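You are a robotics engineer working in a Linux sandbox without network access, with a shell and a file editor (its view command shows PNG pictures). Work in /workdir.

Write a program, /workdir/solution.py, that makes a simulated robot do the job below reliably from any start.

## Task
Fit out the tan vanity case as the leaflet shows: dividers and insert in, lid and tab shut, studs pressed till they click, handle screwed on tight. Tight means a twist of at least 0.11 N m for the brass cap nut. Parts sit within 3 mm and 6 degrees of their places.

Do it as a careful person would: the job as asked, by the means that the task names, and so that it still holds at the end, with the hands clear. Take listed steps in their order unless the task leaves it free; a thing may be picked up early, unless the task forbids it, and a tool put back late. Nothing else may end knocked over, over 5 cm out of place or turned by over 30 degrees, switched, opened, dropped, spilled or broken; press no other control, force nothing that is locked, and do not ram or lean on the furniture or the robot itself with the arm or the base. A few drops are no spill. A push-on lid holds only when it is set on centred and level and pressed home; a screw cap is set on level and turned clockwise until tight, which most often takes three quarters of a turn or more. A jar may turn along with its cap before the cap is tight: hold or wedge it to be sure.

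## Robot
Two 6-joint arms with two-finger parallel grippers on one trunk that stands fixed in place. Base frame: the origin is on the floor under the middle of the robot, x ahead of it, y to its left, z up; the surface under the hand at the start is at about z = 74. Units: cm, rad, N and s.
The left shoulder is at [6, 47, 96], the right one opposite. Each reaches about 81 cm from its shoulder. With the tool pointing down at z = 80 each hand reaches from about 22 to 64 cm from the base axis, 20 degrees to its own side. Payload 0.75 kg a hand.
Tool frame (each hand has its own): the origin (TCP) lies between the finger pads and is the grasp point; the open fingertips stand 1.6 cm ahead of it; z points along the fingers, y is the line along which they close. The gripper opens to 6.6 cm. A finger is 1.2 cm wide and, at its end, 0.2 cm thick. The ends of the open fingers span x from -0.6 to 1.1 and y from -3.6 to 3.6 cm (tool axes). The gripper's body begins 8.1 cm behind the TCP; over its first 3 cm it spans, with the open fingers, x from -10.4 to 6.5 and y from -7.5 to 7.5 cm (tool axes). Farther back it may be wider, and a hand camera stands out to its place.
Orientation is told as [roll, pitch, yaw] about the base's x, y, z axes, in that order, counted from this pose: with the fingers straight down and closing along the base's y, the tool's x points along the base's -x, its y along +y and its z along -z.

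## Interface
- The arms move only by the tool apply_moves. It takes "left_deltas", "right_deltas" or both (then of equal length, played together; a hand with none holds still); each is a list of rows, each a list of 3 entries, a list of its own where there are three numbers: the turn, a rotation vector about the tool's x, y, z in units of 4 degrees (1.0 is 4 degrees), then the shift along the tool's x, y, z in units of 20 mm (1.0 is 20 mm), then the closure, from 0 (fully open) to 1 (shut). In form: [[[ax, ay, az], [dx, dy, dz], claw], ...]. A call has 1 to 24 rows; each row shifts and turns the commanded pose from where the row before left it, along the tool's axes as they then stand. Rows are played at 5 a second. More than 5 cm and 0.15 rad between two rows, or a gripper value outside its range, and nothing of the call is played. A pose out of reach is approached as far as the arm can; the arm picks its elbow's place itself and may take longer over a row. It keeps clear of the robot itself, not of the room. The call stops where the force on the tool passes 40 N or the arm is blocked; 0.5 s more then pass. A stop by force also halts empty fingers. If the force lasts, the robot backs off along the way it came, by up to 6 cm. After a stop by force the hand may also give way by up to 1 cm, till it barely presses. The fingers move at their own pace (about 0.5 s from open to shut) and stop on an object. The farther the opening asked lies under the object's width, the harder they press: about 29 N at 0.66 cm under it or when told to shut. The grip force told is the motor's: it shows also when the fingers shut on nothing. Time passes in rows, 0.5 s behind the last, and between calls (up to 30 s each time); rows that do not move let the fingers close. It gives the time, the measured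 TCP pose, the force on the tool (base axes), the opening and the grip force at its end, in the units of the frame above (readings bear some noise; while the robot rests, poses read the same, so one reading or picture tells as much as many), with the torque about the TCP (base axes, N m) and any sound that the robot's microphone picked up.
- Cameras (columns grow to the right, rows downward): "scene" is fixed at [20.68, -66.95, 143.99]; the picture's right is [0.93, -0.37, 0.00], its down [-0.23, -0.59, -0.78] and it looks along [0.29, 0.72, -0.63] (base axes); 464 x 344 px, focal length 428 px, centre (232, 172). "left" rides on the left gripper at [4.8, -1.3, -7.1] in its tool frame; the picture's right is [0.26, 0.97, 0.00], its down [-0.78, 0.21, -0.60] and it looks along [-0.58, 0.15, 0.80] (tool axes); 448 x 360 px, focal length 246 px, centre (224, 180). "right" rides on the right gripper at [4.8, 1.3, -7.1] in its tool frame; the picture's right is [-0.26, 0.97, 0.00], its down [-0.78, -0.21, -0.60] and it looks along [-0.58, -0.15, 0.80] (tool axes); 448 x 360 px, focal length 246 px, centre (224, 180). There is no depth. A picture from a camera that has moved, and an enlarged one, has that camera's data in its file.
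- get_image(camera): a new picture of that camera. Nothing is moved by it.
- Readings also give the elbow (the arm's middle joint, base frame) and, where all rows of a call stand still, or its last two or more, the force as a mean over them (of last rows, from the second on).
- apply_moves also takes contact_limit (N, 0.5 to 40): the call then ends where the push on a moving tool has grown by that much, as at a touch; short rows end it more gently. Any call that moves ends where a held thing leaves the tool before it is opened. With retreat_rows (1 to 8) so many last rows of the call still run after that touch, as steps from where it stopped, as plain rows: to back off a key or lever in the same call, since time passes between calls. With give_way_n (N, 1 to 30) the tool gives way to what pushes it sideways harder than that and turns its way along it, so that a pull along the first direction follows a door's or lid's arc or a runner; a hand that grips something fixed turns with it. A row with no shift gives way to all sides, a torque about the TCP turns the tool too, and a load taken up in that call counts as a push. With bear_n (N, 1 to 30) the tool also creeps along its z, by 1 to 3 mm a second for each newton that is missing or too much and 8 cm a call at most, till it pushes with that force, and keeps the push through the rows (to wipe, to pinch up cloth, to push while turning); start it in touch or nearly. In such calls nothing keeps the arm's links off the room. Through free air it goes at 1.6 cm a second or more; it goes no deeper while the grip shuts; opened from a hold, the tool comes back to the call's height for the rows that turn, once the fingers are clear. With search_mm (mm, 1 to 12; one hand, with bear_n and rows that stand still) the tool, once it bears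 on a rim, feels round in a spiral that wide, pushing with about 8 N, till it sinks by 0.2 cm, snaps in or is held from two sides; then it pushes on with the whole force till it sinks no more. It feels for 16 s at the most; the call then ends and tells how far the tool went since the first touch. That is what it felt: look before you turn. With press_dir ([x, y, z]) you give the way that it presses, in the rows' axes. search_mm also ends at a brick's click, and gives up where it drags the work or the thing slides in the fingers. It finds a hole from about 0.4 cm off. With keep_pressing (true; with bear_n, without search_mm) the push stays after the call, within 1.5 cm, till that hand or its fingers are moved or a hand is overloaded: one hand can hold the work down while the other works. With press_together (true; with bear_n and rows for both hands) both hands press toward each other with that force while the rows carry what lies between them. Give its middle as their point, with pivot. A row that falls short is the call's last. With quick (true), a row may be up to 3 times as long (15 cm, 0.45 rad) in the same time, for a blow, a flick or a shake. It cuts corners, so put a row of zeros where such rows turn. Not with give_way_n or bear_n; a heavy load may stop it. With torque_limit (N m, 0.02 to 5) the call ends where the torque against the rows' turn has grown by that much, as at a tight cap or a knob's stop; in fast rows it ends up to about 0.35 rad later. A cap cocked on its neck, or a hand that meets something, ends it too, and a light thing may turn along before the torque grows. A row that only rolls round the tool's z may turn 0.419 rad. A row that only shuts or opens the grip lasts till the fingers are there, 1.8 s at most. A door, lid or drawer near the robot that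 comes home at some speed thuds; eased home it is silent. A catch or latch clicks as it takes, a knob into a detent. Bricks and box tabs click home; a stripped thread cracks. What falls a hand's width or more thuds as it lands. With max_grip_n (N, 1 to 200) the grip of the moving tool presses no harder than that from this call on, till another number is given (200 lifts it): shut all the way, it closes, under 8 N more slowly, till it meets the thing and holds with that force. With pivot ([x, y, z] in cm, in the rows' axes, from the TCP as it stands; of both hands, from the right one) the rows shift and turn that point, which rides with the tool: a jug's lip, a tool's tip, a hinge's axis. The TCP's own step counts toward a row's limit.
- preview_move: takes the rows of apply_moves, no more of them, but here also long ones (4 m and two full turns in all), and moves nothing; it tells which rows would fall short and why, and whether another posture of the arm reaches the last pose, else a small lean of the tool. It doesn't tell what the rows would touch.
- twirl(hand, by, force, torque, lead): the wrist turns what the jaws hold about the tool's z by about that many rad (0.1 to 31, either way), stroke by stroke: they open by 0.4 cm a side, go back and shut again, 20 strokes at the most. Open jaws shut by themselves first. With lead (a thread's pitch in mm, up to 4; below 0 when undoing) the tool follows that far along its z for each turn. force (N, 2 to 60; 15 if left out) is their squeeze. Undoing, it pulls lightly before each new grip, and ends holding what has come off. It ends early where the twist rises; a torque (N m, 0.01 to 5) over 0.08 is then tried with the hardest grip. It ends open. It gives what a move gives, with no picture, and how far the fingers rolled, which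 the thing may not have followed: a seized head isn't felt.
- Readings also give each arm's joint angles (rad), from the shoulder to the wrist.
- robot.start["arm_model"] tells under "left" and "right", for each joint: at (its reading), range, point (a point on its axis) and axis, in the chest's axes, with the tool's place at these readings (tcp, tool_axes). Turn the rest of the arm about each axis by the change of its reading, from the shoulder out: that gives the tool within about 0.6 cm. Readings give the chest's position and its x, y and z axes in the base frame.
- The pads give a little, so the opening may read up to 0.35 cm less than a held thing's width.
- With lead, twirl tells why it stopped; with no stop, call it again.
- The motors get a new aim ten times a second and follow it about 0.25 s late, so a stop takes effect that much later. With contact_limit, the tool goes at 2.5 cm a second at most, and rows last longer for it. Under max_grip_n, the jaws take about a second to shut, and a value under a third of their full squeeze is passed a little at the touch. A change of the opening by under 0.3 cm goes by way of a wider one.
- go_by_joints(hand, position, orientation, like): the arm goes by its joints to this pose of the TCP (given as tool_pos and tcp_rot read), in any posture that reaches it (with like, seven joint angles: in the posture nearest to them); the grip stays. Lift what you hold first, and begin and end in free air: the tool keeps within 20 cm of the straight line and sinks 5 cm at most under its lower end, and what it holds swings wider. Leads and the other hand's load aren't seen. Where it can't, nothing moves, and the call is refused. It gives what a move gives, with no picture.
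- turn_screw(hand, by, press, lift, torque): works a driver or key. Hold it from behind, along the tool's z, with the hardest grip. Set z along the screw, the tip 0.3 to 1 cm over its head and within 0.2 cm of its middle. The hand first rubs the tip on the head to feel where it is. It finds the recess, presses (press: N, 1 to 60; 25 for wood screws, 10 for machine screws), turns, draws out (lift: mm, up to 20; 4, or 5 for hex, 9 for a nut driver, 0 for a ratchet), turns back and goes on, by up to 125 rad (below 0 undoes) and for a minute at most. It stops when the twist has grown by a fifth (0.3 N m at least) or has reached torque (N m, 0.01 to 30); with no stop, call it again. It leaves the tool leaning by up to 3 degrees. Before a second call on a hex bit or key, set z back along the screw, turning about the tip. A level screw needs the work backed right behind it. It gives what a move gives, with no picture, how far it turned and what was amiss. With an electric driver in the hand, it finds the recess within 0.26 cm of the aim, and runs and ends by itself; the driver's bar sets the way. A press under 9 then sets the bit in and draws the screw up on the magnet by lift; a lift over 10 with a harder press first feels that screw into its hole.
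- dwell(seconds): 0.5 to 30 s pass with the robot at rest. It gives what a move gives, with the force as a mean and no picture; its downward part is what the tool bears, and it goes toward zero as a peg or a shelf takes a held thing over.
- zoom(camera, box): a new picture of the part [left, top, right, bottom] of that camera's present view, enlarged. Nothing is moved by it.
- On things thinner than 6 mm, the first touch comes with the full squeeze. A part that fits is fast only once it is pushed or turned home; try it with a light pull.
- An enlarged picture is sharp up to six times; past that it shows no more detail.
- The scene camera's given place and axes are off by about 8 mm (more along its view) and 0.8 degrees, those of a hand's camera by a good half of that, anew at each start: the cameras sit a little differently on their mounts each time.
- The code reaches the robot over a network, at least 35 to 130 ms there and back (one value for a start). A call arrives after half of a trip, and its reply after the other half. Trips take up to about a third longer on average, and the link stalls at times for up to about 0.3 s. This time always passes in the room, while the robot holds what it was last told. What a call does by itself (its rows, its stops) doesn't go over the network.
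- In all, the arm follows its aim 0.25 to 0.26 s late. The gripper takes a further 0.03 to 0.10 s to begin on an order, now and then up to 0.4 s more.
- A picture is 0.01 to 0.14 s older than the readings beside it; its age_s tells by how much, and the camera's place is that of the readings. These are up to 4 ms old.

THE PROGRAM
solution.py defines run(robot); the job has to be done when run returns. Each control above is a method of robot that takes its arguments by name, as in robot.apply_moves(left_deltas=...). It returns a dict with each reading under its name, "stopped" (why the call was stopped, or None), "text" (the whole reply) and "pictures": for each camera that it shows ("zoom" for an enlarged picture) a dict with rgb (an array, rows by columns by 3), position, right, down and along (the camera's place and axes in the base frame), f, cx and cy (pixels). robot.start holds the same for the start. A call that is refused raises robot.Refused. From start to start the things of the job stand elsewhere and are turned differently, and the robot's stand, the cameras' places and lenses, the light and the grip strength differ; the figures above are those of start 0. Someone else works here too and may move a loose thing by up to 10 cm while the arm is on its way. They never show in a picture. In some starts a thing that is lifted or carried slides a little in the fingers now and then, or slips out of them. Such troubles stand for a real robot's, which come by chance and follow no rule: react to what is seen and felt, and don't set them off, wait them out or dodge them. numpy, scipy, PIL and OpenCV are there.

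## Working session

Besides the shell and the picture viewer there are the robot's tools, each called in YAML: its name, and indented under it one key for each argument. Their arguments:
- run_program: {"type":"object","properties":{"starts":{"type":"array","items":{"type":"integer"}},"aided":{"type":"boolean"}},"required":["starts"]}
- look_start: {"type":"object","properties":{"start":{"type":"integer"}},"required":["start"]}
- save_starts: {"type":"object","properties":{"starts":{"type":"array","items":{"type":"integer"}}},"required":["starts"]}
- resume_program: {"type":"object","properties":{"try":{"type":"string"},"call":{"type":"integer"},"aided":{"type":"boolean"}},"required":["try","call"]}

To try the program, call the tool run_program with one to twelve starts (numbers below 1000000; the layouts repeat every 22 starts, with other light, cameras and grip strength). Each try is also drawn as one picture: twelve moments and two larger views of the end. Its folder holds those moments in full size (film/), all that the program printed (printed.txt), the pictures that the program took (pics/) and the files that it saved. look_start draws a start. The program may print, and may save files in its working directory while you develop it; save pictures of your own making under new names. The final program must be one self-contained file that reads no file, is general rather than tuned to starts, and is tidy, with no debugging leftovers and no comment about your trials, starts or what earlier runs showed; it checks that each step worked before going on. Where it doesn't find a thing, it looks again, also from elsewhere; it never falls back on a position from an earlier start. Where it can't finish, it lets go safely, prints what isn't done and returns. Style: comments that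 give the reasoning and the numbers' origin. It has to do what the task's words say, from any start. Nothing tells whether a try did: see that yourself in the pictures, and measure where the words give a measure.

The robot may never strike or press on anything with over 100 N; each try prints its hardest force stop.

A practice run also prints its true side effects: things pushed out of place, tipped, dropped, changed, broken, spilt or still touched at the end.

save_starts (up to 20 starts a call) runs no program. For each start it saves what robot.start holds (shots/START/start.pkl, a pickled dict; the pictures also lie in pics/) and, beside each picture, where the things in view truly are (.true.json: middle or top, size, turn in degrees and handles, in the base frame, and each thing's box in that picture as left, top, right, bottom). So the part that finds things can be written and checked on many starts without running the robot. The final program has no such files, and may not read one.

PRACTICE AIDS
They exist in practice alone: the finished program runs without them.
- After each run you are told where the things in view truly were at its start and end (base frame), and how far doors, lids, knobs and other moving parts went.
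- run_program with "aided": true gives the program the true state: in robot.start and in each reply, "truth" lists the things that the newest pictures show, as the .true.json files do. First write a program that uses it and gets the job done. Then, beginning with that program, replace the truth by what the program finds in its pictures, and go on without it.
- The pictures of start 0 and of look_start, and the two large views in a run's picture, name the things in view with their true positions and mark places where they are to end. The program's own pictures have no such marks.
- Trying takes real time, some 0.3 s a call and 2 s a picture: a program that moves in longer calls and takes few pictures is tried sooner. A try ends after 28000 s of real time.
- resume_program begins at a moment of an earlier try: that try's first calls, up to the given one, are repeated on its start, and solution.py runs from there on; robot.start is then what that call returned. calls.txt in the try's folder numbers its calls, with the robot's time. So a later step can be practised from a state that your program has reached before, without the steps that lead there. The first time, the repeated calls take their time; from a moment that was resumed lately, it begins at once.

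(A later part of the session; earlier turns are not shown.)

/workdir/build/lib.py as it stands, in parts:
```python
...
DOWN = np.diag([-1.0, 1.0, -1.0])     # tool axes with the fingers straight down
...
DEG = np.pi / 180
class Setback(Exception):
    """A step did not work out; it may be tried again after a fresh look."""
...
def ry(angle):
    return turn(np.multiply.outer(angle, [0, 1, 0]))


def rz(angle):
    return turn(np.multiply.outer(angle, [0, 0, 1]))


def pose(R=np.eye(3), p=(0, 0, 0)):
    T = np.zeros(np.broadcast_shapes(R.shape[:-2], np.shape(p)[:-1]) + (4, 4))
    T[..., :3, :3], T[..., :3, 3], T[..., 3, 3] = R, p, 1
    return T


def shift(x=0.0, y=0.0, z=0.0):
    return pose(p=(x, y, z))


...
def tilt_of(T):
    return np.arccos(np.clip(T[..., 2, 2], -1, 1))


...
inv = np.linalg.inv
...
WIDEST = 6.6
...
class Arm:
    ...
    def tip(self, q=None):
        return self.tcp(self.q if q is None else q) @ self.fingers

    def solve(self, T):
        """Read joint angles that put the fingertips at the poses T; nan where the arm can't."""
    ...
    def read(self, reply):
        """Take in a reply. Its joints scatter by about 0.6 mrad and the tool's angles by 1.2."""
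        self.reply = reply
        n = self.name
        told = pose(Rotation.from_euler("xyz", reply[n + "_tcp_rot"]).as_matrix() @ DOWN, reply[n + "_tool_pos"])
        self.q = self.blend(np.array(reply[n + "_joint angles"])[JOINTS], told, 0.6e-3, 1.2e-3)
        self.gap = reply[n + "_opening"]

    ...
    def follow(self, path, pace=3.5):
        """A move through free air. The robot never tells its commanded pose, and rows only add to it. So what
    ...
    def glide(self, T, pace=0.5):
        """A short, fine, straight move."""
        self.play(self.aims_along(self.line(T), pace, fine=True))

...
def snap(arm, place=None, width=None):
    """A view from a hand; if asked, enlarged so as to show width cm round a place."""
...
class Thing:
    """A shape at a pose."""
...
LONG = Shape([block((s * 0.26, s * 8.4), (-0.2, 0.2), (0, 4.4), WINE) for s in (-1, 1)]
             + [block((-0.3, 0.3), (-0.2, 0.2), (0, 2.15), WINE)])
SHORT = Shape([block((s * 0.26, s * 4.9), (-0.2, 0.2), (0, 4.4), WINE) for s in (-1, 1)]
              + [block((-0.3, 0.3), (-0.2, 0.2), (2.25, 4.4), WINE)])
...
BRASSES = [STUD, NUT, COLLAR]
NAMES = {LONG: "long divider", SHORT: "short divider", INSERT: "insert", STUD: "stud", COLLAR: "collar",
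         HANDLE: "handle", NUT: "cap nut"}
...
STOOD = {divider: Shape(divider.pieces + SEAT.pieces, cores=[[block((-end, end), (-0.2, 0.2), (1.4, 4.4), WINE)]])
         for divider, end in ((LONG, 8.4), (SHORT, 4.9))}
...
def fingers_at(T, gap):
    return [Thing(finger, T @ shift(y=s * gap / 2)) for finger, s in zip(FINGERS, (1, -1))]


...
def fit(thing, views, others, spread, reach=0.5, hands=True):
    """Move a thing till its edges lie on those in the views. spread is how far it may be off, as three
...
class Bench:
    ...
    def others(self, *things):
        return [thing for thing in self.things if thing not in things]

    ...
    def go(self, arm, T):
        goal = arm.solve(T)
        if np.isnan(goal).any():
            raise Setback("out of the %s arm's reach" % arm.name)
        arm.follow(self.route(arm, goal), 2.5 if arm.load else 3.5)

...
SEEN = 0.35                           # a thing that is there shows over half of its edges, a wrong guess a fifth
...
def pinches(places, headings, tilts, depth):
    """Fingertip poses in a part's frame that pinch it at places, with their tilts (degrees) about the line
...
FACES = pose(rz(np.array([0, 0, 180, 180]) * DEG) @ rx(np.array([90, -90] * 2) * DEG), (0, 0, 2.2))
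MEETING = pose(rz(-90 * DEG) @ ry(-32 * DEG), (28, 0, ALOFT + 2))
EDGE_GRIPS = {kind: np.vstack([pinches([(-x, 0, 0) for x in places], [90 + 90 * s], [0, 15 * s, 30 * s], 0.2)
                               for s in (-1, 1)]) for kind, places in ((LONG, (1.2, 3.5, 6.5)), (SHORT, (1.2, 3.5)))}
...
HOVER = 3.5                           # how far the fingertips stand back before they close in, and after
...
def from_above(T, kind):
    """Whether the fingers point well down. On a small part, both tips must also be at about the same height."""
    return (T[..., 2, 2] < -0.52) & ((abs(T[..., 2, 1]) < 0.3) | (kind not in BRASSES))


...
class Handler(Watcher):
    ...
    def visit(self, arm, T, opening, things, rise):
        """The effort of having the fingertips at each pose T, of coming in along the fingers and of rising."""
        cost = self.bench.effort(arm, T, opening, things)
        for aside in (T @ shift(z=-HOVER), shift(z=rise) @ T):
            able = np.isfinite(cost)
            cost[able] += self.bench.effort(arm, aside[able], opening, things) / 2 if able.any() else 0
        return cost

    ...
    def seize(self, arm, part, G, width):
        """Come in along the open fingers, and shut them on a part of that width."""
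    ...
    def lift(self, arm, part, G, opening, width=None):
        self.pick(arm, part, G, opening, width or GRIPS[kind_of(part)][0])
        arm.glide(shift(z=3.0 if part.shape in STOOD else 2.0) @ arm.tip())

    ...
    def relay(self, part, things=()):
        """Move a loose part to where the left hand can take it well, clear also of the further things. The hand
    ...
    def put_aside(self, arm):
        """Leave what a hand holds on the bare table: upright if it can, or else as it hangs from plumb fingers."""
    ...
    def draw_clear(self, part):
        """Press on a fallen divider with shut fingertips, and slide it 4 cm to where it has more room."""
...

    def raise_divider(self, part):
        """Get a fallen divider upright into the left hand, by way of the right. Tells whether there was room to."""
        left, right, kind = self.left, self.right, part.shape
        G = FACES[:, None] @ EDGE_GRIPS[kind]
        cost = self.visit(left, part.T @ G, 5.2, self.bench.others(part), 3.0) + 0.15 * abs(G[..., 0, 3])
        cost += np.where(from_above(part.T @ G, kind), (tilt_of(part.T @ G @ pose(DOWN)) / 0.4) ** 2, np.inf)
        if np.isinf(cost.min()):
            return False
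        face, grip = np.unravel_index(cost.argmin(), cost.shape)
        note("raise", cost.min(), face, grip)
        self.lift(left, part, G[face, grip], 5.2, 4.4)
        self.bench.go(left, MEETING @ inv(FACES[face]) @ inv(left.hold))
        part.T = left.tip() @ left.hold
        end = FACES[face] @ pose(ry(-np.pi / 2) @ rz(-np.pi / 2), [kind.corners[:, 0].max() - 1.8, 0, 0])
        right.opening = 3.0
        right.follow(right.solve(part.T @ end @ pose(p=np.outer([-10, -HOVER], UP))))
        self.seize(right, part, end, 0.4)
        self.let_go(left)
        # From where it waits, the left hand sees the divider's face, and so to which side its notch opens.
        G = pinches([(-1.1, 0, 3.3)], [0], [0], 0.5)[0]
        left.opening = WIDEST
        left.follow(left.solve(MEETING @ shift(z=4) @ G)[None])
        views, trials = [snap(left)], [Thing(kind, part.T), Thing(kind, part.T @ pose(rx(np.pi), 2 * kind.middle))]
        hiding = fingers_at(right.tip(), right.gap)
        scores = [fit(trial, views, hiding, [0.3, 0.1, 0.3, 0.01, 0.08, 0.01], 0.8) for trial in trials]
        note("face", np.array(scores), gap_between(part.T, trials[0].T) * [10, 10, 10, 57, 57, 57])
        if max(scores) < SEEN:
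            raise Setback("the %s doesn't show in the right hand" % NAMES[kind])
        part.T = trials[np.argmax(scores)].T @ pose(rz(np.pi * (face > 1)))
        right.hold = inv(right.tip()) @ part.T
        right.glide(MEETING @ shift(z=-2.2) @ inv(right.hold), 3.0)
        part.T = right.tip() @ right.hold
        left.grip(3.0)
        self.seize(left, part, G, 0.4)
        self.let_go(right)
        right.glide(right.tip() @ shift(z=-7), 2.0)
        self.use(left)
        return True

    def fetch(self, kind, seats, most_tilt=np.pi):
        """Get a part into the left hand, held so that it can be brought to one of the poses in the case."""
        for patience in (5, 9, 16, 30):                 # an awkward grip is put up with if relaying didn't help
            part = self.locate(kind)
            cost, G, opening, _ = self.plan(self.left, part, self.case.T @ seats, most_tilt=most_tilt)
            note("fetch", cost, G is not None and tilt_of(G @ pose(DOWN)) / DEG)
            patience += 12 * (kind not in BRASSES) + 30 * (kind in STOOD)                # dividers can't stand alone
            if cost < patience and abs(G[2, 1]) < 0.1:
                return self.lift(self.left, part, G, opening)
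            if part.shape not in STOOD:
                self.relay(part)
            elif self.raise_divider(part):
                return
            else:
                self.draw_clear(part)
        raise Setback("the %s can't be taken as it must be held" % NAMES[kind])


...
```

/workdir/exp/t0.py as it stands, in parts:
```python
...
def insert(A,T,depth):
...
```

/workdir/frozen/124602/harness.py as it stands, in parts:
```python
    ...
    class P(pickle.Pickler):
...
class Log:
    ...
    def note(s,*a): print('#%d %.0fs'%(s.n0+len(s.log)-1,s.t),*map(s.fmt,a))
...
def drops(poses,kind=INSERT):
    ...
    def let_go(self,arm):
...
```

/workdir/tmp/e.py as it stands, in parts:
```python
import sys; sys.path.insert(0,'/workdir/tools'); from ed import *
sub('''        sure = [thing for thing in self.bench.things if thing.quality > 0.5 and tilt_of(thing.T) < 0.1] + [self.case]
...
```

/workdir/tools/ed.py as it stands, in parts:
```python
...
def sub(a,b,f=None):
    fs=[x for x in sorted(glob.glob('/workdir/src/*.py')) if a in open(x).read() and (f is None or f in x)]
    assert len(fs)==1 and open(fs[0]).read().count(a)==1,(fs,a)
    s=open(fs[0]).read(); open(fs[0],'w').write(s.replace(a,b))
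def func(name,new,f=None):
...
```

```bash
cd /workdir; tools/o 048_start88 | cut -c1-220
```

```text
#217 0s ===== 3 the short divider cpu 1
#222 423s confirm 0.85 Sh[41.93 27.12 74.23] y-87.2 t90 (true [41.9 27.1 74.2] y-87.0 t90)
#222 423s fetch inf False
#222 423s draw 5.92 [1.53 -3.7 0] 10.00
#233 449s confirm 0.80 Sh[43.67 23.79 74.25] y-87.6 t90 (true [43.6 23.7 74.2] y-88.0 t90)
#233 449s fetch inf False
#233 449s draw 4.53 [1.53 -3.7 0] 0.00
#244 473s confirm 0.84 Sh[45.66 20.35 74.24] y-86.9 t90 (true [45.6 20.3 74.2] y-87.0 t90)
#244 473s fetch inf False
#244 473s raise 5.78 2 5
#246 475s hover 0.88 [-0.15 0.79 -0.32 -0.09 -0.03 -0.07] Sh[45.64 20.43 74.2] y-87.0 t90 (true [45.6 20.3 74.2] y-87.0 t90)
#253 482s settle 4 [2.46 -0.68 3.03 -1.05 -0.69 -0.01]
#254 484s grip 4.29
#265 508s settle 4 [0.21 0.09 0.9 0.02 -0.49 -0]
#266 509s grip 0.29
#271 515s face [0.73 0.58] [-1.29 -2.31 0.46 -0.06 -0.02 -0.05]
#277 525s settle 3 [-0.35 0.14 -1.28 -0.15 0.04 0.06]
#278 526s grip 0.29
#285 540s hold [0.48 0.46 0.43 0.43 0.44 0.22 0.15] [0.31 0.11 0.3] Sh[47.87 9.85 78.5] y-90.1 t0 (true [47.8 9.9 78.3] y90.0 t4)
#289 544s dip 3 0.51 [0.3 0.18 0 -0.24 0.04 0.06]
the short divider: the short divider can't be brought to its place as it was held
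#297 558s case 0.58 [-0.04 0.41 -0 0.05 -0.22 -0.01] Ca[33.99 25.5 77.95] y96.0 t0 (true [33.9 25.5 77.9] y96.0 t0)
#297 558s case move 0.00 -12.00 None None
#301 571s confirm 0.90 Sh[48.23 9.85 76.28] y-90.1 t0 (true [48.1 9.8 76.2] y90.0 t0)
#301 571s fetch 1.54 20.00
#303 574s hover 0.58 [-0.56 0.16 -0.08 0.09 0.06 0.08] Sh[48.17 9.87 76.27] y-90.0 t0 (true [48.1 9.8 76.2] y90.0 t0)
#308 579s settle 3 [0.04 0.29 -0.34 0.24 -0.52 -0.12]
#309 580s grip 0.29
#312 587s hold [0.37 0.37 0.37 0.34 0.33 0.1 0.01] [0.87 0.63 -0.09] Sh[34.12 25.48 85.84] y-174.1 t1 (true [34.1 25.4 85.5] y6.0 t5)
#312 587s case 0.61 [-1.14 0.74 -0.21 0.03 -0.02 -0.14] Ca[33.89 25.58 77.93] y95.9 t0 (true [33.9 25.5 77.9] y96.0 t0)
#313 590s settle 0 [0.19 0.27 -0.91 0.5 0.1 -0.15]
#317 595s worked -0.02 [0.11 0.22 -0.23 0.03 -0.08 -0.31] [0.3, -0.1, 1.8]
#318 595s hold [0.42 0.4 0.37 0.34 0.36 0.02 -0.01] [0.09 0.16 -0.16] Sh[33.88 25.62 82.74] y-174.3 t0 (true [33.8 25.6 82.4] y5.0 t2)
#320 598s worked -0.07 [0.73 -0.14 -0.71 -0.13 0.02 0.2] [1.0, -0.5, 2.2]
#321 598s settle 1 [0.12 0.3 -1.51 0.03 -0.04 0.25]
#322 600s worked 0.06 [0.27 0.09 0.54 0.02 -0.12 0.34] [0.3, 0.0, 2.4]
#325 603s worked -0.07 [-0.17 -0.31 -0.76 -0.16 -0.27 0.05] [0.5, -0.1, 2.2]
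#326 603s hold [0.36 0.33 0.29 0.27 0.13 0.1 0.11] [-0.01 0 -0.02] Sh[33.84 25.58 77.59] y-174.0 t0 (true [33.8 25.5 77.2] y6.0 t2)
#334 619s case 0.69 [-0.14 -0.53 0.05 0 -0.01 0.03] Ca[33.87 25.52 77.93] y95.9 t0 (true [33.8 25.5 77.9] y96.0 t0)
#334 619s sits [0.32 0.31 0.3] [0 0.75 0.18] 0.20 Sh[33.88 25.45 76.75] y-174.2 t0 (true [33.8 25.4 76.7] y6.0 t0)
#334 619s ===== end cpu 11
#335 623s end cpu 11
```

View /workdir/runs/048_start88/film.png

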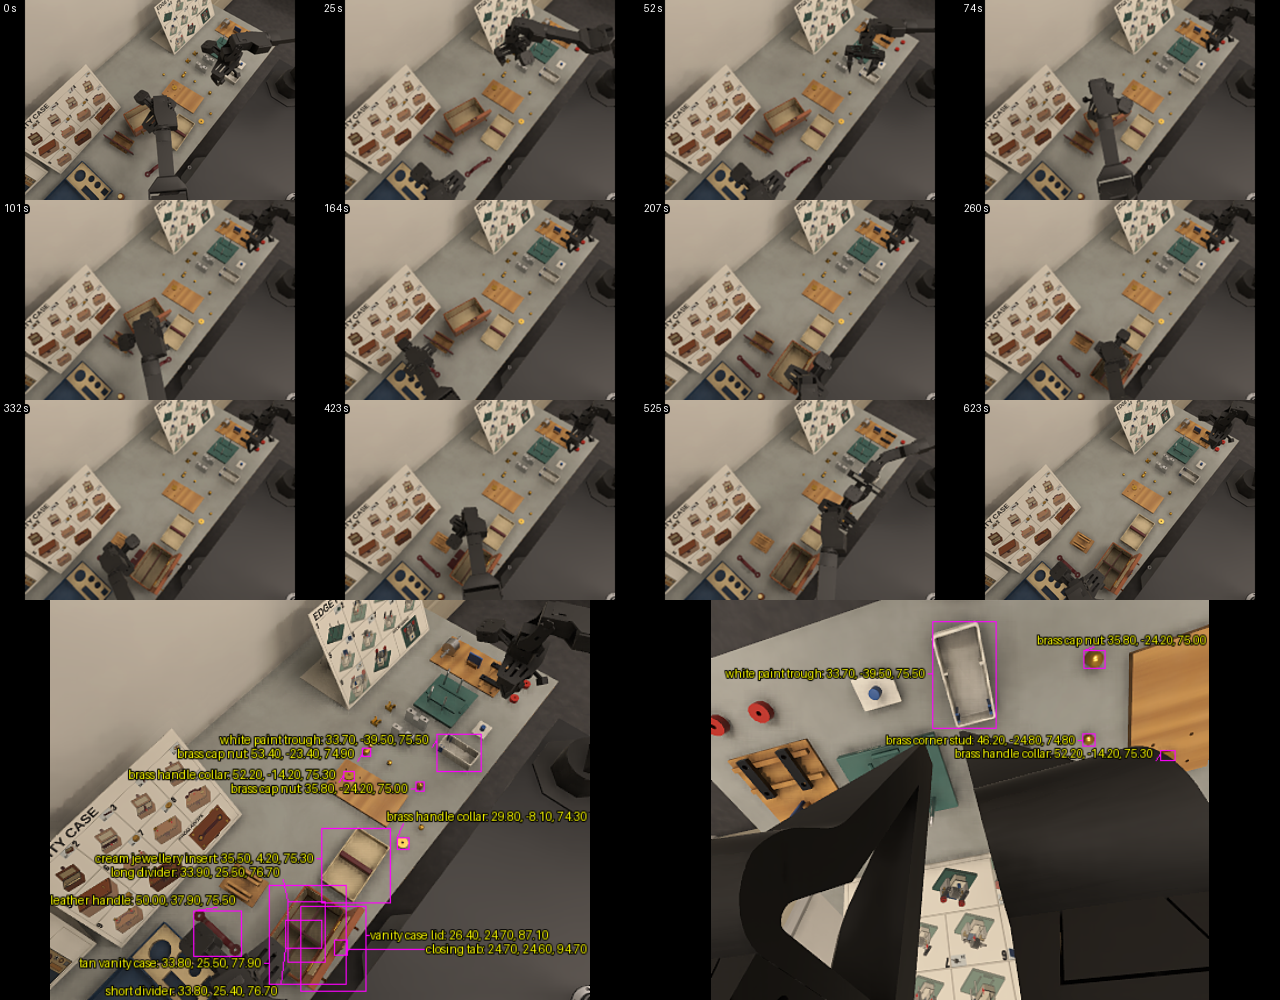

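```bash
cd /workdir; python - <<'E'
import sys; sys.path.insert(0,'/workdir/tools')
from ed import *
func('raise_divider','''    def raise_divider(self, part):
        """Stand a fallen divider on its edge again, or else draw it clear of what hems it in."""
        left, right, kind = self.left, self.right, part.shape
        G = FACES[:, None] @ EDGE_GRIPS[kind]
        cost = self.visit(left, part.T @ G, 5.2, self.bench.others(part), 3.0) + 0.15 * abs(G[..., 0, 3])
        cost += np.where(from_above(part.T @ G, kind), (tilt_of(part.T @ G @ pose(DOWN)) / 0.4) ** 2, np.inf)
        if np.isinf(cost.min()):
            return self.draw_clear(part)
        face, grip = np.unravel_index(cost.argmin(), cost.shape)
        note("raise", cost.min(), face, grip)
        self.lift(left, part, G[face, grip], 5.2, 4.4)
        self.bench.go(left, MEETING @ inv(FACES[face]) @ inv(left.hold))
        part.T = left.tip() @ left.hold
        end = FACES[face] @ pose(ry(-90 * DEG) @ rz(-90 * DEG), [kind.corners[:, 0].max() - 1.8, 0, 0])
        right.opening = 3.0
        right.follow(right.solve(part.T @ end @ [shift(z=-10), shift(z=-HOVER)]))
        self.seize(right, part, end, 0.4)
        self.let_go(left)
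        self.take_back(part)
        self.put_aside(left)

    def take_back(self, part):
        """The right hand turns a divider's upper edge to the left hand, which takes it by its faces."""
        left, right, kind = self.left, self.right, part.shape
        upright, G = MEETING @ shift(z=-2.2), pinches([(-1.1, 0, 3.3)], [0], [0], 0.5)[0]
        left.opening = WIDEST
        left.follow(left.solve(upright @ G @ shift(z=-6))[None])
        # From where it waits, the left hand sees the divider's face, and so to which side the notch opens.
        views, hiding = [snap(left)], fingers_at(right.tip(), right.gap)
        trials = [Thing(kind, MEETING @ inv(face)) for face in FACES[:2]]
        scores = [fit(trial, views, hiding, [0.3, 0.1, 0.3, 0.01, 0.08, 0.01], 0.8) for trial in trials]
        note("face", np.array(scores), trials[np.argmax(scores)])
        if max(scores) < SEEN:
            raise Setback("the %s doesn't show in the right hand" % NAMES[kind])
        right.hold = inv(right.tip()) @ trials[np.argmax(scores)].T
        right.glide(upright @ inv(right.hold), 3.0)
        part.T = right.tip() @ right.hold
        left.grip(3.0)
        self.seize(left, part, G, 0.4)
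        self.let_go(right)
        right.glide(right.tip() @ shift(z=-7), 2.0)
''')
sub('''            if part.shape not in STOOD:
                self.relay(part)
            elif self.raise_divider(part):
                return
            else:
                self.draw_clear(part)
''','''            if kind in STOOD and tilt_of(part.T) > 0.1:
                self.raise_divider(part)
            else:
                self.relay(part)
''')
sub('''            patience += 12 * (kind not in BRASSES) + 30 * (kind in STOOD)                # dividers can't stand alone
''','''            patience += 12 * (kind not in BRASSES) + 30 * (kind in STOOD)     # on the bare table, dividers may topple
''')
sub("[0, 15 * s, 30 * s], 0.2)","[0, 15 * s, 30 * s], 0.13)")
s=open('/workdir/build/harness.py').read()
s+='''
def some_drops(S,n=4):
    r=np.random.default_rng(S); kind=(LONG,SHORT)[S%2]; P=[]
    for k in range(n):
        far=(16,10,6,2)[k]; a=r.uniform(-2.8,-0.3)
        P.append((round(far*1.2*np.cos(a),1),round(far*np.sin(a),1),round(r.uniform(10,15),1),round(90*(kind is SHORT)+r.uniform(-1,1)*far*5)))
    return dict(last=1+S%2,post=drops(P,kind))
'''
open('/workdir/build/harness.py','w').write(s)
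E
tools/dev "tries=5,go_on=False,**harness.some_drops(S)"
```

```text
/workdir/frozen/125918
```

run_program:
  starts: [0,1,2,3,4,5,6,7]
  aided: true

```text
start 0: the program ran to its end; ended at 878 s after 554 calls; force stops 0; side effects: none; picture: runs/049_start0/film.png
truly, at the start (base frame, cm): tan vanity case middle [52.2, 9.4, 77.9], turned 72.0 degrees; long divider middle [52.7, 27.9, 76.8], turned 9.0 degrees; short divider middle [53.4, 23.5, 76.8], turned 9.0 degrees; cream jewellery insert middle [35.5, 4.2, 75.3], turned 95.0 degrees; leather handle middle [32.0, 23.1, 75.5], turned -106.0 degrees; brass handle collar middle [52.2, -14.2, 75.3], turned 59.0 degrees; brass handle collar middle [29.8, -8.1, 74.3], turned 56.0 degrees; brass cap nut middle [53.4, -23.4, 74.9], turned 177.0 degrees; brass cap nut middle [35.8, -24.2, 75.0], turned 75.0 degrees; brass corner stud middle [53.8, -25.8, 74.8], turned -50.0 degrees; brass corner stud middle [46.2, -24.7, 74.8], turned -14.0 degrees; brass corner stud middle [62.2, -17.1, 74.8], turned 111.0 degrees; brass corner stud middle [28.5, -14.4, 74.8], turned -176.0 degrees; closing tab middle [43.4, 12.3, 94.7], turned to 85.0 degrees (shut 0.0, open 100.0); vanity case lid middle [45.1, 11.7, 87.1], turned to 102.0 degrees (shut 0.0, open 102.0); divider stand middle [53.1, 25.7, 75.0], turned -81.0 degrees
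truly, at the end (base frame, cm): tan vanity case middle [34.1, 25.5, 77.9], turned 97.0 degrees; long divider middle [46.0, 8.0, 76.2], turned -90.0 degrees; short divider middle [53.4, 23.5, 76.8], turned 9.0 degrees; cream jewellery insert middle [35.5, 4.2, 75.3], turned 95.0 degrees; leather handle middle [51.9, 36.1, 75.5], turned 0.0 degrees; brass handle collar middle [52.2, -14.2, 75.3], turned 59.0 degrees; brass handle collar middle [29.8, -8.1, 74.3], turned 56.0 degrees; brass cap nut middle [53.4, -23.4, 74.9], turned 177.0 degrees; brass cap nut middle [35.8, -24.2, 75.0], turned 75.0 degrees; brass corner stud middle [53.8, -25.8, 74.8], turned -50.0 degrees; brass corner stud middle [46.2, -24.7, 74.8], turned -14.0 degrees; brass corner stud middle [62.2, -17.1, 74.8], turned 111.0 degrees; brass corner stud middle [28.5, -14.4, 74.8], turned -176.0 degrees; divider stand middle [53.1, 25.7, 75.0], turned -81.0 degrees; fittings board middle [45.9, -13.5, 74.5], turned -85.0 degrees; vanity case lid middle [26.6, 24.6, 87.1], turned to 102.0 degrees (shut 0.0, open 102.0)
truly, parts that move: closing tab turns from 0 (shut) to 100 (open) degrees: 85 at the start, 85 to 85.1 on the way, 85.1 at the end; vanity case lid turns from 0 (shut) to 102 (open) degrees: 102 at the start, 100.9 to 102 on the way, 102 at the end

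start 1: the program ran to its end; ended at 903 s after 524 calls; force stops 1, the hardest at 40 N; side effects: none; picture: runs/049_start1/film.png
truly, at the start (base frame, cm): tan vanity case middle [45.5, 17.0, 77.9], turned 0.0 degrees; long divider middle [34.1, 35.4, 76.8], turned 12.0 degrees; short divider middle [35.0, 31.1, 76.8], turned 12.0 degrees; cream jewellery insert middle [29.2, 17.8, 75.3], turned -93.0 degrees; leather handle middle [47.7, 36.1, 75.5], turned 106.0 degrees; brass handle collar middle [45.9, 6.2, 74.3], turned -87.0 degrees; brass handle collar middle [62.1, -6.8, 74.3], turned 107.0 degrees; brass cap nut middle [38.4, 7.7, 75.0], turned -131.0 degrees; brass cap nut middle [36.8, 2.5, 74.9], turned -6.0 degrees; brass corner stud middle [43.1, -17.9, 74.8], turned -157.0 degrees; brass corner stud middle [64.0, 13.7, 74.8], turned 123.0 degrees; closing tab middle [45.5, 26.2, 94.7], turned to 85.0 degrees (shut 0.0, open 100.0); vanity case lid middle [45.5, 24.5, 87.1], turned to 102.0 degrees (shut 0.0, open 102.0); fittings board middle [40.5, -4.5, 74.5], turned -90.0 degrees; roller cheek middle [43.5, -23.5, 76.3], turned -90.0 degrees; white paint trough middle [28.7, -29.5, 75.5], turned -90.0 degrees
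truly, at the end (base frame, cm): tan vanity case middle [52.2, 34.3, 77.9], turned -68.0 degrees; long divider middle [52.3, 34.3, 76.7], turned -68.0 degrees; short divider middle [52.3, 34.3, 76.7], turned 22.0 degrees; cream jewellery insert middle [29.2, 17.8, 75.3], turned -93.0 degrees; leather handle middle [32.4, 43.8, 75.5], turned 0.0 degrees; brass handle collar middle [45.9, 6.2, 74.3], turned -87.0 degrees; brass handle collar middle [62.1, -6.8, 74.3], turned 107.0 degrees; brass cap nut middle [38.4, 7.7, 75.0], turned -131.0 degrees; brass cap nut middle [36.8, 2.5, 74.9], turned -6.0 degrees; brass corner stud middle [43.1, -17.9, 74.8], turned -157.0 degrees; brass corner stud middle [64.0, 13.7, 74.8], turned 123.0 degrees; vanity case lid middle [59.1, 37.2, 87.1], turned to 102.0 degrees (shut 0.0, open 102.0); closing tab middle [60.7, 37.8, 94.7], turned to 85.2 degrees (shut 0.0, open 100.0); divider stand middle [34.5, 33.4, 75.0], turned -78.0 degrees; leaflet middle [70.6, 39.9, 87.3], turned -88.0 degrees; brown oil bottle middle [30.8, 53.3, 77.3], turned -90.0 degrees
truly, parts that move: closing tab turns from 0 (shut) to 100 (open) degrees: 85 at the start, 85 to 85.2 on the way, 85.2 at the end; vanity case lid turns from 0 (shut) to 102 (open) degrees: 102 at the start, 102 to 102 on the way, 102 at the end

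start 2: the program ran to its end; ended at 636 s after 402 calls; force stops 0; side effects: none; picture: runs/049_start2/film.png
truly, at the start (base frame, cm): tan vanity case middle [53.7, 24.3, 77.9], turned 171.0 degrees; long divider middle [46.6, 52.6, 76.8], turned -12.0 degrees; short divider middle [45.7, 48.3, 76.8], turned -12.0 degrees; cream jewellery insert middle [36.3, 17.7, 75.3], turned -87.0 degrees; leather handle middle [35.5, 41.1, 75.5], turned -176.0 degrees; brass handle collar middle [42.1, -14.1, 74.3], turned 0.0 degrees; brass handle collar middle [35.6, -10.8, 74.3], turned -170.0 degrees; brass cap nut middle [59.4, -5.4, 75.0], turned -53.0 degrees; brass cap nut middle [47.7, -12.1, 75.0], turned 6.0 degrees; brass corner stud middle [52.6, 37.7, 74.8], turned 116.0 degrees; brass corner stud middle [27.4, -4.3, 74.8], turned 60.0 degrees; closing tab middle [52.3, 15.2, 94.7], turned to 85.0 degrees (shut 0.0, open 100.0); vanity case lid middle [52.6, 16.9, 87.1], turned to 102.0 degrees (shut 0.0, open 102.0); white paint trough middle [33.7, -24.5, 75.5], turned -90.0 degrees; roller cheek middle [48.5, -18.5, 76.3], turned -90.0 degrees; fittings board middle [45.5, 0.5, 74.5], turned -90.0 degrees
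truly, at the end (base frame, cm): tan vanity case middle [48.9, 29.8, 77.9], turned 132.0 degrees; long divider middle [58.6, 43.8, 76.2], turned -91.0 degrees; short divider middle [45.7, 48.3, 76.8], turned -12.0 degrees; cream jewellery insert middle [36.3, 17.7, 75.3], turned -87.0 degrees; leather handle middle [35.5, 41.1, 75.5], turned -176.0 degrees; brass handle collar middle [42.1, -14.1, 74.3], turned 0.0 degrees; brass handle collar middle [35.6, -10.8, 74.3], turned -170.0 degrees; brass cap nut middle [59.4, -5.4, 75.0], turned -53.0 degrees; brass cap nut middle [47.7, -12.1, 75.0], turned 6.0 degrees; brass corner stud middle [52.6, 37.7, 74.8], turned 116.0 degrees; brass corner stud middle [27.4, -4.3, 74.8], turned 60.0 degrees; divider stand middle [46.2, 50.4, 75.0], turned -102.0 degrees; leaflet middle [79.9, 37.1, 87.3], turned -85.0 degrees; vanity case lid middle [43.4, 24.8, 87.1], turned to 102.0 degrees (shut 0.0, open 102.0); brown oil bottle middle [35.8, 58.3, 77.3], turned -90.0 degrees; closing tab middle [42.1, 23.6, 94.7], turned to 85.1 degrees (shut 0.0, open 100.0)
truly, parts that move: closing tab turns from 0 (shut) to 100 (open) degrees: 85 at the start, 85 to 85.1 on the way, 85.1 at the end; vanity case lid turns from 0 (shut) to 102 (open) degrees: 102 at the start, 102 to 102 on the way, 102 at the end

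start 3: the program ran to its end; ended at 1227 s after 701 calls; force stops 0; side effects: none; picture: runs/049_start3/film.png
truly, at the start (base frame, cm): tan vanity case middle [54.0, 5.3, 77.9], turned 95.0 degrees; long divider middle [30.8, 26.4, 76.8], turned 19.0 degrees; short divider middle [32.2, 22.2, 76.8], turned 19.0 degrees; cream jewellery insert middle [37.5, 2.6, 75.3], turned -117.0 degrees; leather handle middle [50.4, 23.7, 75.5], turned -4.0 degrees; brass handle collar middle [48.2, -14.2, 75.3], turned -15.0 degrees; brass handle collar middle [31.1, -27.5, 74.3], turned -152.0 degrees; brass cap nut middle [26.9, -15.2, 75.0], turned 175.0 degrees; brass cap nut middle [58.3, -20.9, 75.0], turned 167.0 degrees; brass corner stud middle [24.6, -0.5, 74.8], turned 128.0 degrees; brass corner stud middle [23.0, -4.4, 74.8], turned -76.0 degrees; brass corner stud middle [33.4, 16.6, 74.8], turned -19.0 degrees; brass corner stud middle [55.5, -7.3, 74.8], turned 81.0 degrees; closing tab middle [44.8, 4.5, 94.7], turned to 85.0 degrees (shut 0.0, open 100.0); vanity case lid middle [46.5, 4.6, 87.1], turned to 102.0 degrees (shut 0.0, open 102.0); divider stand middle [31.5, 24.3, 75.0], turned -71.0 degrees
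truly, at the end (base frame, cm): tan vanity case middle [51.3, 36.1, 77.9], turned 11.0 degrees; long divider middle [51.3, 36.1, 76.7], turned 11.0 degrees; short divider middle [57.4, 27.9, 74.2], turned -171.0 degrees; cream jewellery insert middle [37.5, 2.6, 75.3], turned -117.0 degrees; leather handle middle [50.4, 23.2, 75.5], turned -8.0 degrees; brass handle collar middle [48.2, -14.2, 75.3], turned -15.0 degrees; brass handle collar middle [31.1, -27.5, 74.3], turned -152.0 degrees; brass cap nut middle [26.9, -15.2, 75.0], turned 175.0 degrees; brass cap nut middle [58.3, -20.9, 75.0], turned 167.0 degrees; brass corner stud middle [24.6, -0.5, 74.8], turned 128.0 degrees; brass corner stud middle [23.0, -4.4, 74.8], turned -76.0 degrees; brass corner stud middle [55.5, -7.3, 74.8], turned 81.0 degrees; vanity case lid middle [49.8, 43.4, 87.1], turned to 102.0 degrees (shut 0.0, open 102.0); leaflet middle [73.9, 18.2, 87.3], turned -83.0 degrees; divider stand middle [31.5, 24.4, 75.0], turned -72.0 degrees; white paint trough middle [28.7, -39.5, 75.5], turned -90.0 degrees
truly, parts that move: closing tab turns from 0 (shut) to 100 (open) degrees: 85 at the start, 85 to 85.2 on the way, 85.2 at the end; vanity case lid turns from 0 (shut) to 102 (open) degrees: 102 at the start, 101 to 102 on the way, 102 at the end

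start 4: the program ran to its end; ended at 907 s after 517 calls; force stops 0; side effects: none; picture: runs/049_start4/film.png
truly, at the start (base frame, cm): tan vanity case middle [42.4, 1.6, 77.9], turned 77.0 degrees; long divider middle [47.1, 22.8, 76.8], turned 2.0 degrees; short divider middle [47.3, 18.4, 76.8], turned 2.0 degrees; cream jewellery insert middle [28.4, -5.0, 75.3], turned -90.0 degrees; leather handle middle [30.3, 18.1, 75.5], turned -104.0 degrees; brass handle collar middle [59.5, -9.4, 74.3], turned 157.0 degrees; brass handle collar middle [28.5, -35.0, 74.3], turned -88.0 degrees; brass cap nut middle [54.0, -7.4, 75.0], turned -47.0 degrees; brass cap nut middle [24.3, -16.1, 75.0], turned 20.0 degrees; brass corner stud middle [37.4, -13.8, 74.8], turned -72.0 degrees; brass corner stud middle [51.7, -13.8, 74.8], turned -150.0 degrees; closing tab middle [33.4, 3.6, 94.7], turned to 85.0 degrees (shut 0.0, open 100.0); vanity case lid middle [35.1, 3.3, 87.1], turned to 102.0 degrees (shut 0.0, open 102.0); roller cheek middle [43.5, -43.5, 76.3], turned -90.0 degrees; fittings board middle [40.5, -24.5, 74.5], turned -90.0 degrees; divider stand middle [47.2, 20.6, 75.0], turned -88.0 degrees
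truly, at the end (base frame, cm): tan vanity case middle [28.6, 17.8, 77.9], turned 97.0 degrees; long divider middle [46.5, 8.1, 76.2], turned -150.0 degrees; short divider middle [47.3, 18.4, 76.8], turned 2.0 degrees; cream jewellery insert middle [28.4, -5.0, 75.3], turned -90.0 degrees; leather handle middle [50.5, 28.1, 75.5], turned -180.0 degrees; brass handle collar middle [28.5, -35.0, 74.3], turned -88.0 degrees; brass cap nut middle [54.0, -7.4, 75.0], turned -47.0 degrees; brass cap nut middle [24.3, -16.1, 75.0], turned 20.0 degrees; brass corner stud middle [30.7, -16.9, 74.8], turned 179.0 degrees; brass corner stud middle [37.4, -13.8, 74.8], turned -72.0 degrees; brass corner stud middle [51.7, -13.8, 74.8], turned -150.0 degrees; divider stand middle [47.2, 20.6, 75.0], turned -88.0 degrees; vanity case lid middle [21.2, 16.9, 87.1], turned to 102.0 degrees (shut 0.0, open 102.0); leaflet middle [73.3, 20.0, 87.3], turned -101.0 degrees; white paint trough middle [28.7, -49.5, 75.5], turned -90.0 degrees; brown oil bottle middle [30.8, 33.3, 77.3], turned -90.0 degrees
truly, parts that move: closing tab turns from 0 (shut) to 100 (open) degrees: 85 at the start, 85 to 85.2 on the way, 85.2 at the end; vanity case lid turns from 0 (shut) to 102 (open) degrees: 102 at the start, 102 to 102 on the way, 102 at the end

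start 5: the program ran to its end; ended at 1276 s after 728 calls; force stops 0; side effects: none; picture: runs/049_start5/film.png
truly, at the start (base frame, cm): tan vanity case middle [44.9, 18.1, 77.9], turned 84.0 degrees; long divider middle [47.1, 39.4, 76.8], turned 2.0 degrees; short divider middle [47.3, 35.0, 76.8], turned 2.0 degrees; cream jewellery insert middle [30.6, 9.2, 75.3], turned -100.0 degrees; leather handle middle [30.7, 29.3, 75.5], turned -60.0 degrees; brass handle collar middle [58.9, 6.9, 74.3], turned -120.0 degrees; brass handle collar middle [36.9, -14.5, 75.3], turned -136.0 degrees; brass cap nut middle [45.6, -12.4, 76.0], turned -23.0 degrees; brass cap nut middle [59.3, -21.5, 75.0], turned -102.0 degrees; brass corner stud middle [63.3, -13.0, 74.8], turned 66.0 degrees; brass corner stud middle [39.9, -0.3, 74.8], turned 6.0 degrees; brass corner stud middle [26.4, -3.8, 74.8], turned -98.0 degrees; brass corner stud middle [42.5, 5.5, 74.8], turned 170.0 degrees; closing tab middle [35.7, 19.1, 94.7], turned to 85.0 degrees (shut 0.0, open 100.0); vanity case lid middle [37.4, 19.0, 87.1], turned to 102.0 degrees (shut 0.0, open 102.0); divider stand middle [47.2, 37.2, 75.0], turned -88.0 degrees
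truly, at the end (base frame, cm): tan vanity case middle [47.6, 23.9, 77.9], turned -168.0 degrees; long divider middle [47.6, 23.8, 76.7], turned 12.0 degrees; short divider middle [47.7, 23.8, 76.7], turned -78.0 degrees; cream jewellery insert middle [30.6, 9.2, 75.3], turned -100.0 degrees; leather handle middle [30.7, 29.3, 75.5], turned -60.0 degrees; brass handle collar middle [36.9, -14.5, 75.3], turned -136.0 degrees; brass cap nut middle [45.6, -12.4, 76.0], turned -23.0 degrees; brass cap nut middle [59.3, -21.5, 75.0], turned -102.0 degrees; brass corner stud middle [63.3, -13.0, 74.8], turned 66.0 degrees; brass corner stud middle [39.9, -0.3, 74.8], turned 6.0 degrees; brass corner stud middle [26.4, -3.8, 74.8], turned -98.0 degrees; brass corner stud middle [42.5, 5.5, 74.8], turned 170.0 degrees; vanity case lid middle [49.1, 16.5, 87.1], turned to 102.0 degrees (shut 0.0, open 102.0); leaflet middle [70.0, 35.0, 87.3], turned -87.0 degrees; white paint trough middle [28.7, -34.5, 75.5], turned -90.0 degrees; trough lid middle [27.5, -45.8, 75.2], turned -90.0 degrees
truly, parts that move: closing tab turns from 0 (shut) to 100 (open) degrees: 85 at the start, 85 to 100 on the way, 100 at the end; vanity case lid turns from 0 (shut) to 102 (open) degrees: 102 at the start, 101.9 to 102 on the way, 102 at the end

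start 6: the program ran to its end; ended at 716 s after 477 calls; force stops 0; side effects: none; picture: runs/049_start6/film.png
truly, at the start (base frame, cm): tan vanity case middle [52.3, 15.9, 77.9], turned 134.0 degrees; long divider middle [52.1, 35.5, 76.8], turned -35.0 degrees; short divider middle [49.5, 31.9, 76.8], turned -35.0 degrees; cream jewellery insert middle [27.2, 20.6, 75.3], turned -90.0 degrees; leather handle middle [30.0, 38.5, 75.5], turned 152.0 degrees; brass handle collar middle [28.5, -5.1, 74.3], turned 65.0 degrees; brass handle collar middle [37.6, 8.1, 74.3], turned -26.0 degrees; brass cap nut middle [39.1, -1.9, 76.0], turned 139.0 degrees; brass cap nut middle [31.4, 7.6, 75.0], turned -169.0 degrees; brass corner stud middle [57.5, 2.8, 74.8], turned 106.0 degrees; brass corner stud middle [36.3, -11.8, 74.8], turned 149.0 degrees; brass corner stud middle [36.2, 14.8, 74.8], turned 170.0 degrees; closing tab middle [45.7, 9.5, 94.7], turned to 85.0 degrees (shut 0.0, open 100.0); vanity case lid middle [47.0, 10.7, 87.1], turned to 102.0 degrees (shut 0.0, open 102.0); fittings board middle [40.5, -4.5, 74.5], turned -90.0 degrees; brown oil bottle middle [30.8, 53.3, 77.3], turned -90.0 degrees
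truly, at the end (base frame, cm): tan vanity case middle [46.4, 21.6, 77.9], turned 156.0 degrees; long divider middle [48.2, 47.7, 76.2], turned -1.0 degrees; short divider middle [49.5, 31.8, 76.8], turned -35.0 degrees; cream jewellery insert middle [27.2, 20.6, 75.3], turned -90.0 degrees; leather handle middle [30.0, 38.5, 75.5], turned 152.0 degrees; brass handle collar middle [28.5, -5.1, 74.3], turned 65.0 degrees; brass handle collar middle [37.6, 8.1, 74.3], turned -26.0 degrees; brass cap nut middle [39.1, -1.9, 76.0], turned 139.0 degrees; brass cap nut middle [31.4, 7.6, 75.0], turned -169.0 degrees; divider stand middle [50.8, 33.7, 75.0], turned -125.0 degrees; brown oil bottle middle [30.8, 53.3, 77.3], turned -90.0 degrees; blue gift box middle [45.6, 69.0, 75.2], turned -90.0 degrees; white cleaner bottle middle [30.8, 59.3, 77.7], turned -90.0 degrees; grey suede eraser middle [24.8, 56.3, 75.5], turned -94.0 degrees; horsehair brush middle [27.8, 65.3, 75.5], turned -88.0 degrees; trough lid middle [27.5, -40.8, 75.2], turned -90.0 degrees
truly, parts that move: closing tab turns from 0 (shut) to 100 (open) degrees: 85 at the start, 85 to 85.1 on the way, 85.1 at the end; vanity case lid turns from 0 (shut) to 102 (open) degrees: 102 at the start, 102 to 102 on the way, 102 at the end

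start 7: the program ran to its end; ended at 1244 s after 737 calls; force stops 0; side effects: none; picture: runs/049_start7/film.png
truly, at the start (base frame, cm): tan vanity case middle [61.5, 14.4, 77.9], turned 98.0 degrees; long divider middle [56.2, 43.0, 76.8], turned -38.0 degrees; short divider middle [53.5, 39.5, 76.8], turned -38.0 degrees; cream jewellery insert middle [32.4, 9.7, 75.3], turned -90.0 degrees; leather handle middle [37.4, 31.6, 75.5], turned -68.0 degrees; brass handle collar middle [49.1, -12.2, 75.1], turned -69.0 degrees; brass handle collar middle [41.7, 9.8, 74.3], turned 4.0 degrees; brass cap nut middle [50.2, 11.1, 75.0], turned -139.0 degrees; brass cap nut middle [50.7, -18.4, 75.0], turned 101.0 degrees; brass corner stud middle [32.9, -1.8, 74.8], turned -122.0 degrees; brass corner stud middle [39.5, -18.5, 74.8], turned -111.0 degrees; brass corner stud middle [47.6, 18.1, 74.8], turned 145.0 degrees; brass corner stud middle [40.9, 4.7, 74.8], turned -86.0 degrees; closing tab middle [52.4, 13.1, 94.7], turned to 85.0 degrees (shut 0.0, open 100.0); vanity case lid middle [54.1, 13.3, 87.1], turned to 102.0 degrees (shut 0.0, open 102.0); roller cheek middle [48.5, -23.5, 76.3], turned -90.0 degrees
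truly, at the end (base frame, cm): tan vanity case middle [51.5, 26.3, 77.9], turned 143.0 degrees; long divider middle [51.6, 26.3, 76.7], turned -37.0 degrees; short divider middle [51.9, 23.0, 74.7], turned 143.0 degrees; cream jewellery insert middle [32.4, 9.7, 75.3], turned -90.0 degrees; leather handle middle [38.4, 45.8, 75.5], turned 0.0 degrees; brass handle collar middle [49.1, -12.2, 75.1], turned -69.0 degrees; brass handle collar middle [41.7, 9.8, 74.3], turned 4.0 degrees; brass cap nut middle [50.2, 11.1, 75.0], turned -139.0 degrees; brass cap nut middle [50.7, -18.4, 75.0], turned 101.0 degrees; brass corner stud middle [39.5, -18.5, 74.8], turned -111.0 degrees; brass corner stud middle [47.6, 18.1, 74.8], turned 145.0 degrees; vanity case lid middle [47.5, 20.9, 87.3], turned to 93.8 degrees (shut 0.0, open 102.0); divider stand middle [54.6, 41.2, 75.0], turned -128.0 degrees; trough lid middle [32.5, -40.8, 75.2], turned -90.0 degrees; white paint trough middle [33.7, -29.5, 75.5], turned -90.0 degrees; roller base middle [46.2, -43.0, 78.0], turned -90.0 degrees
truly, parts that move: closing tab turns from 0 (shut) to 100 (open) degrees: 85 at the start, 85 to 100 on the way, 100 at the end; vanity case lid turns from 0 (shut) to 102 (open) degrees: 102 at the start, 93.8 to 102 on the way, 93.8 at the end
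```

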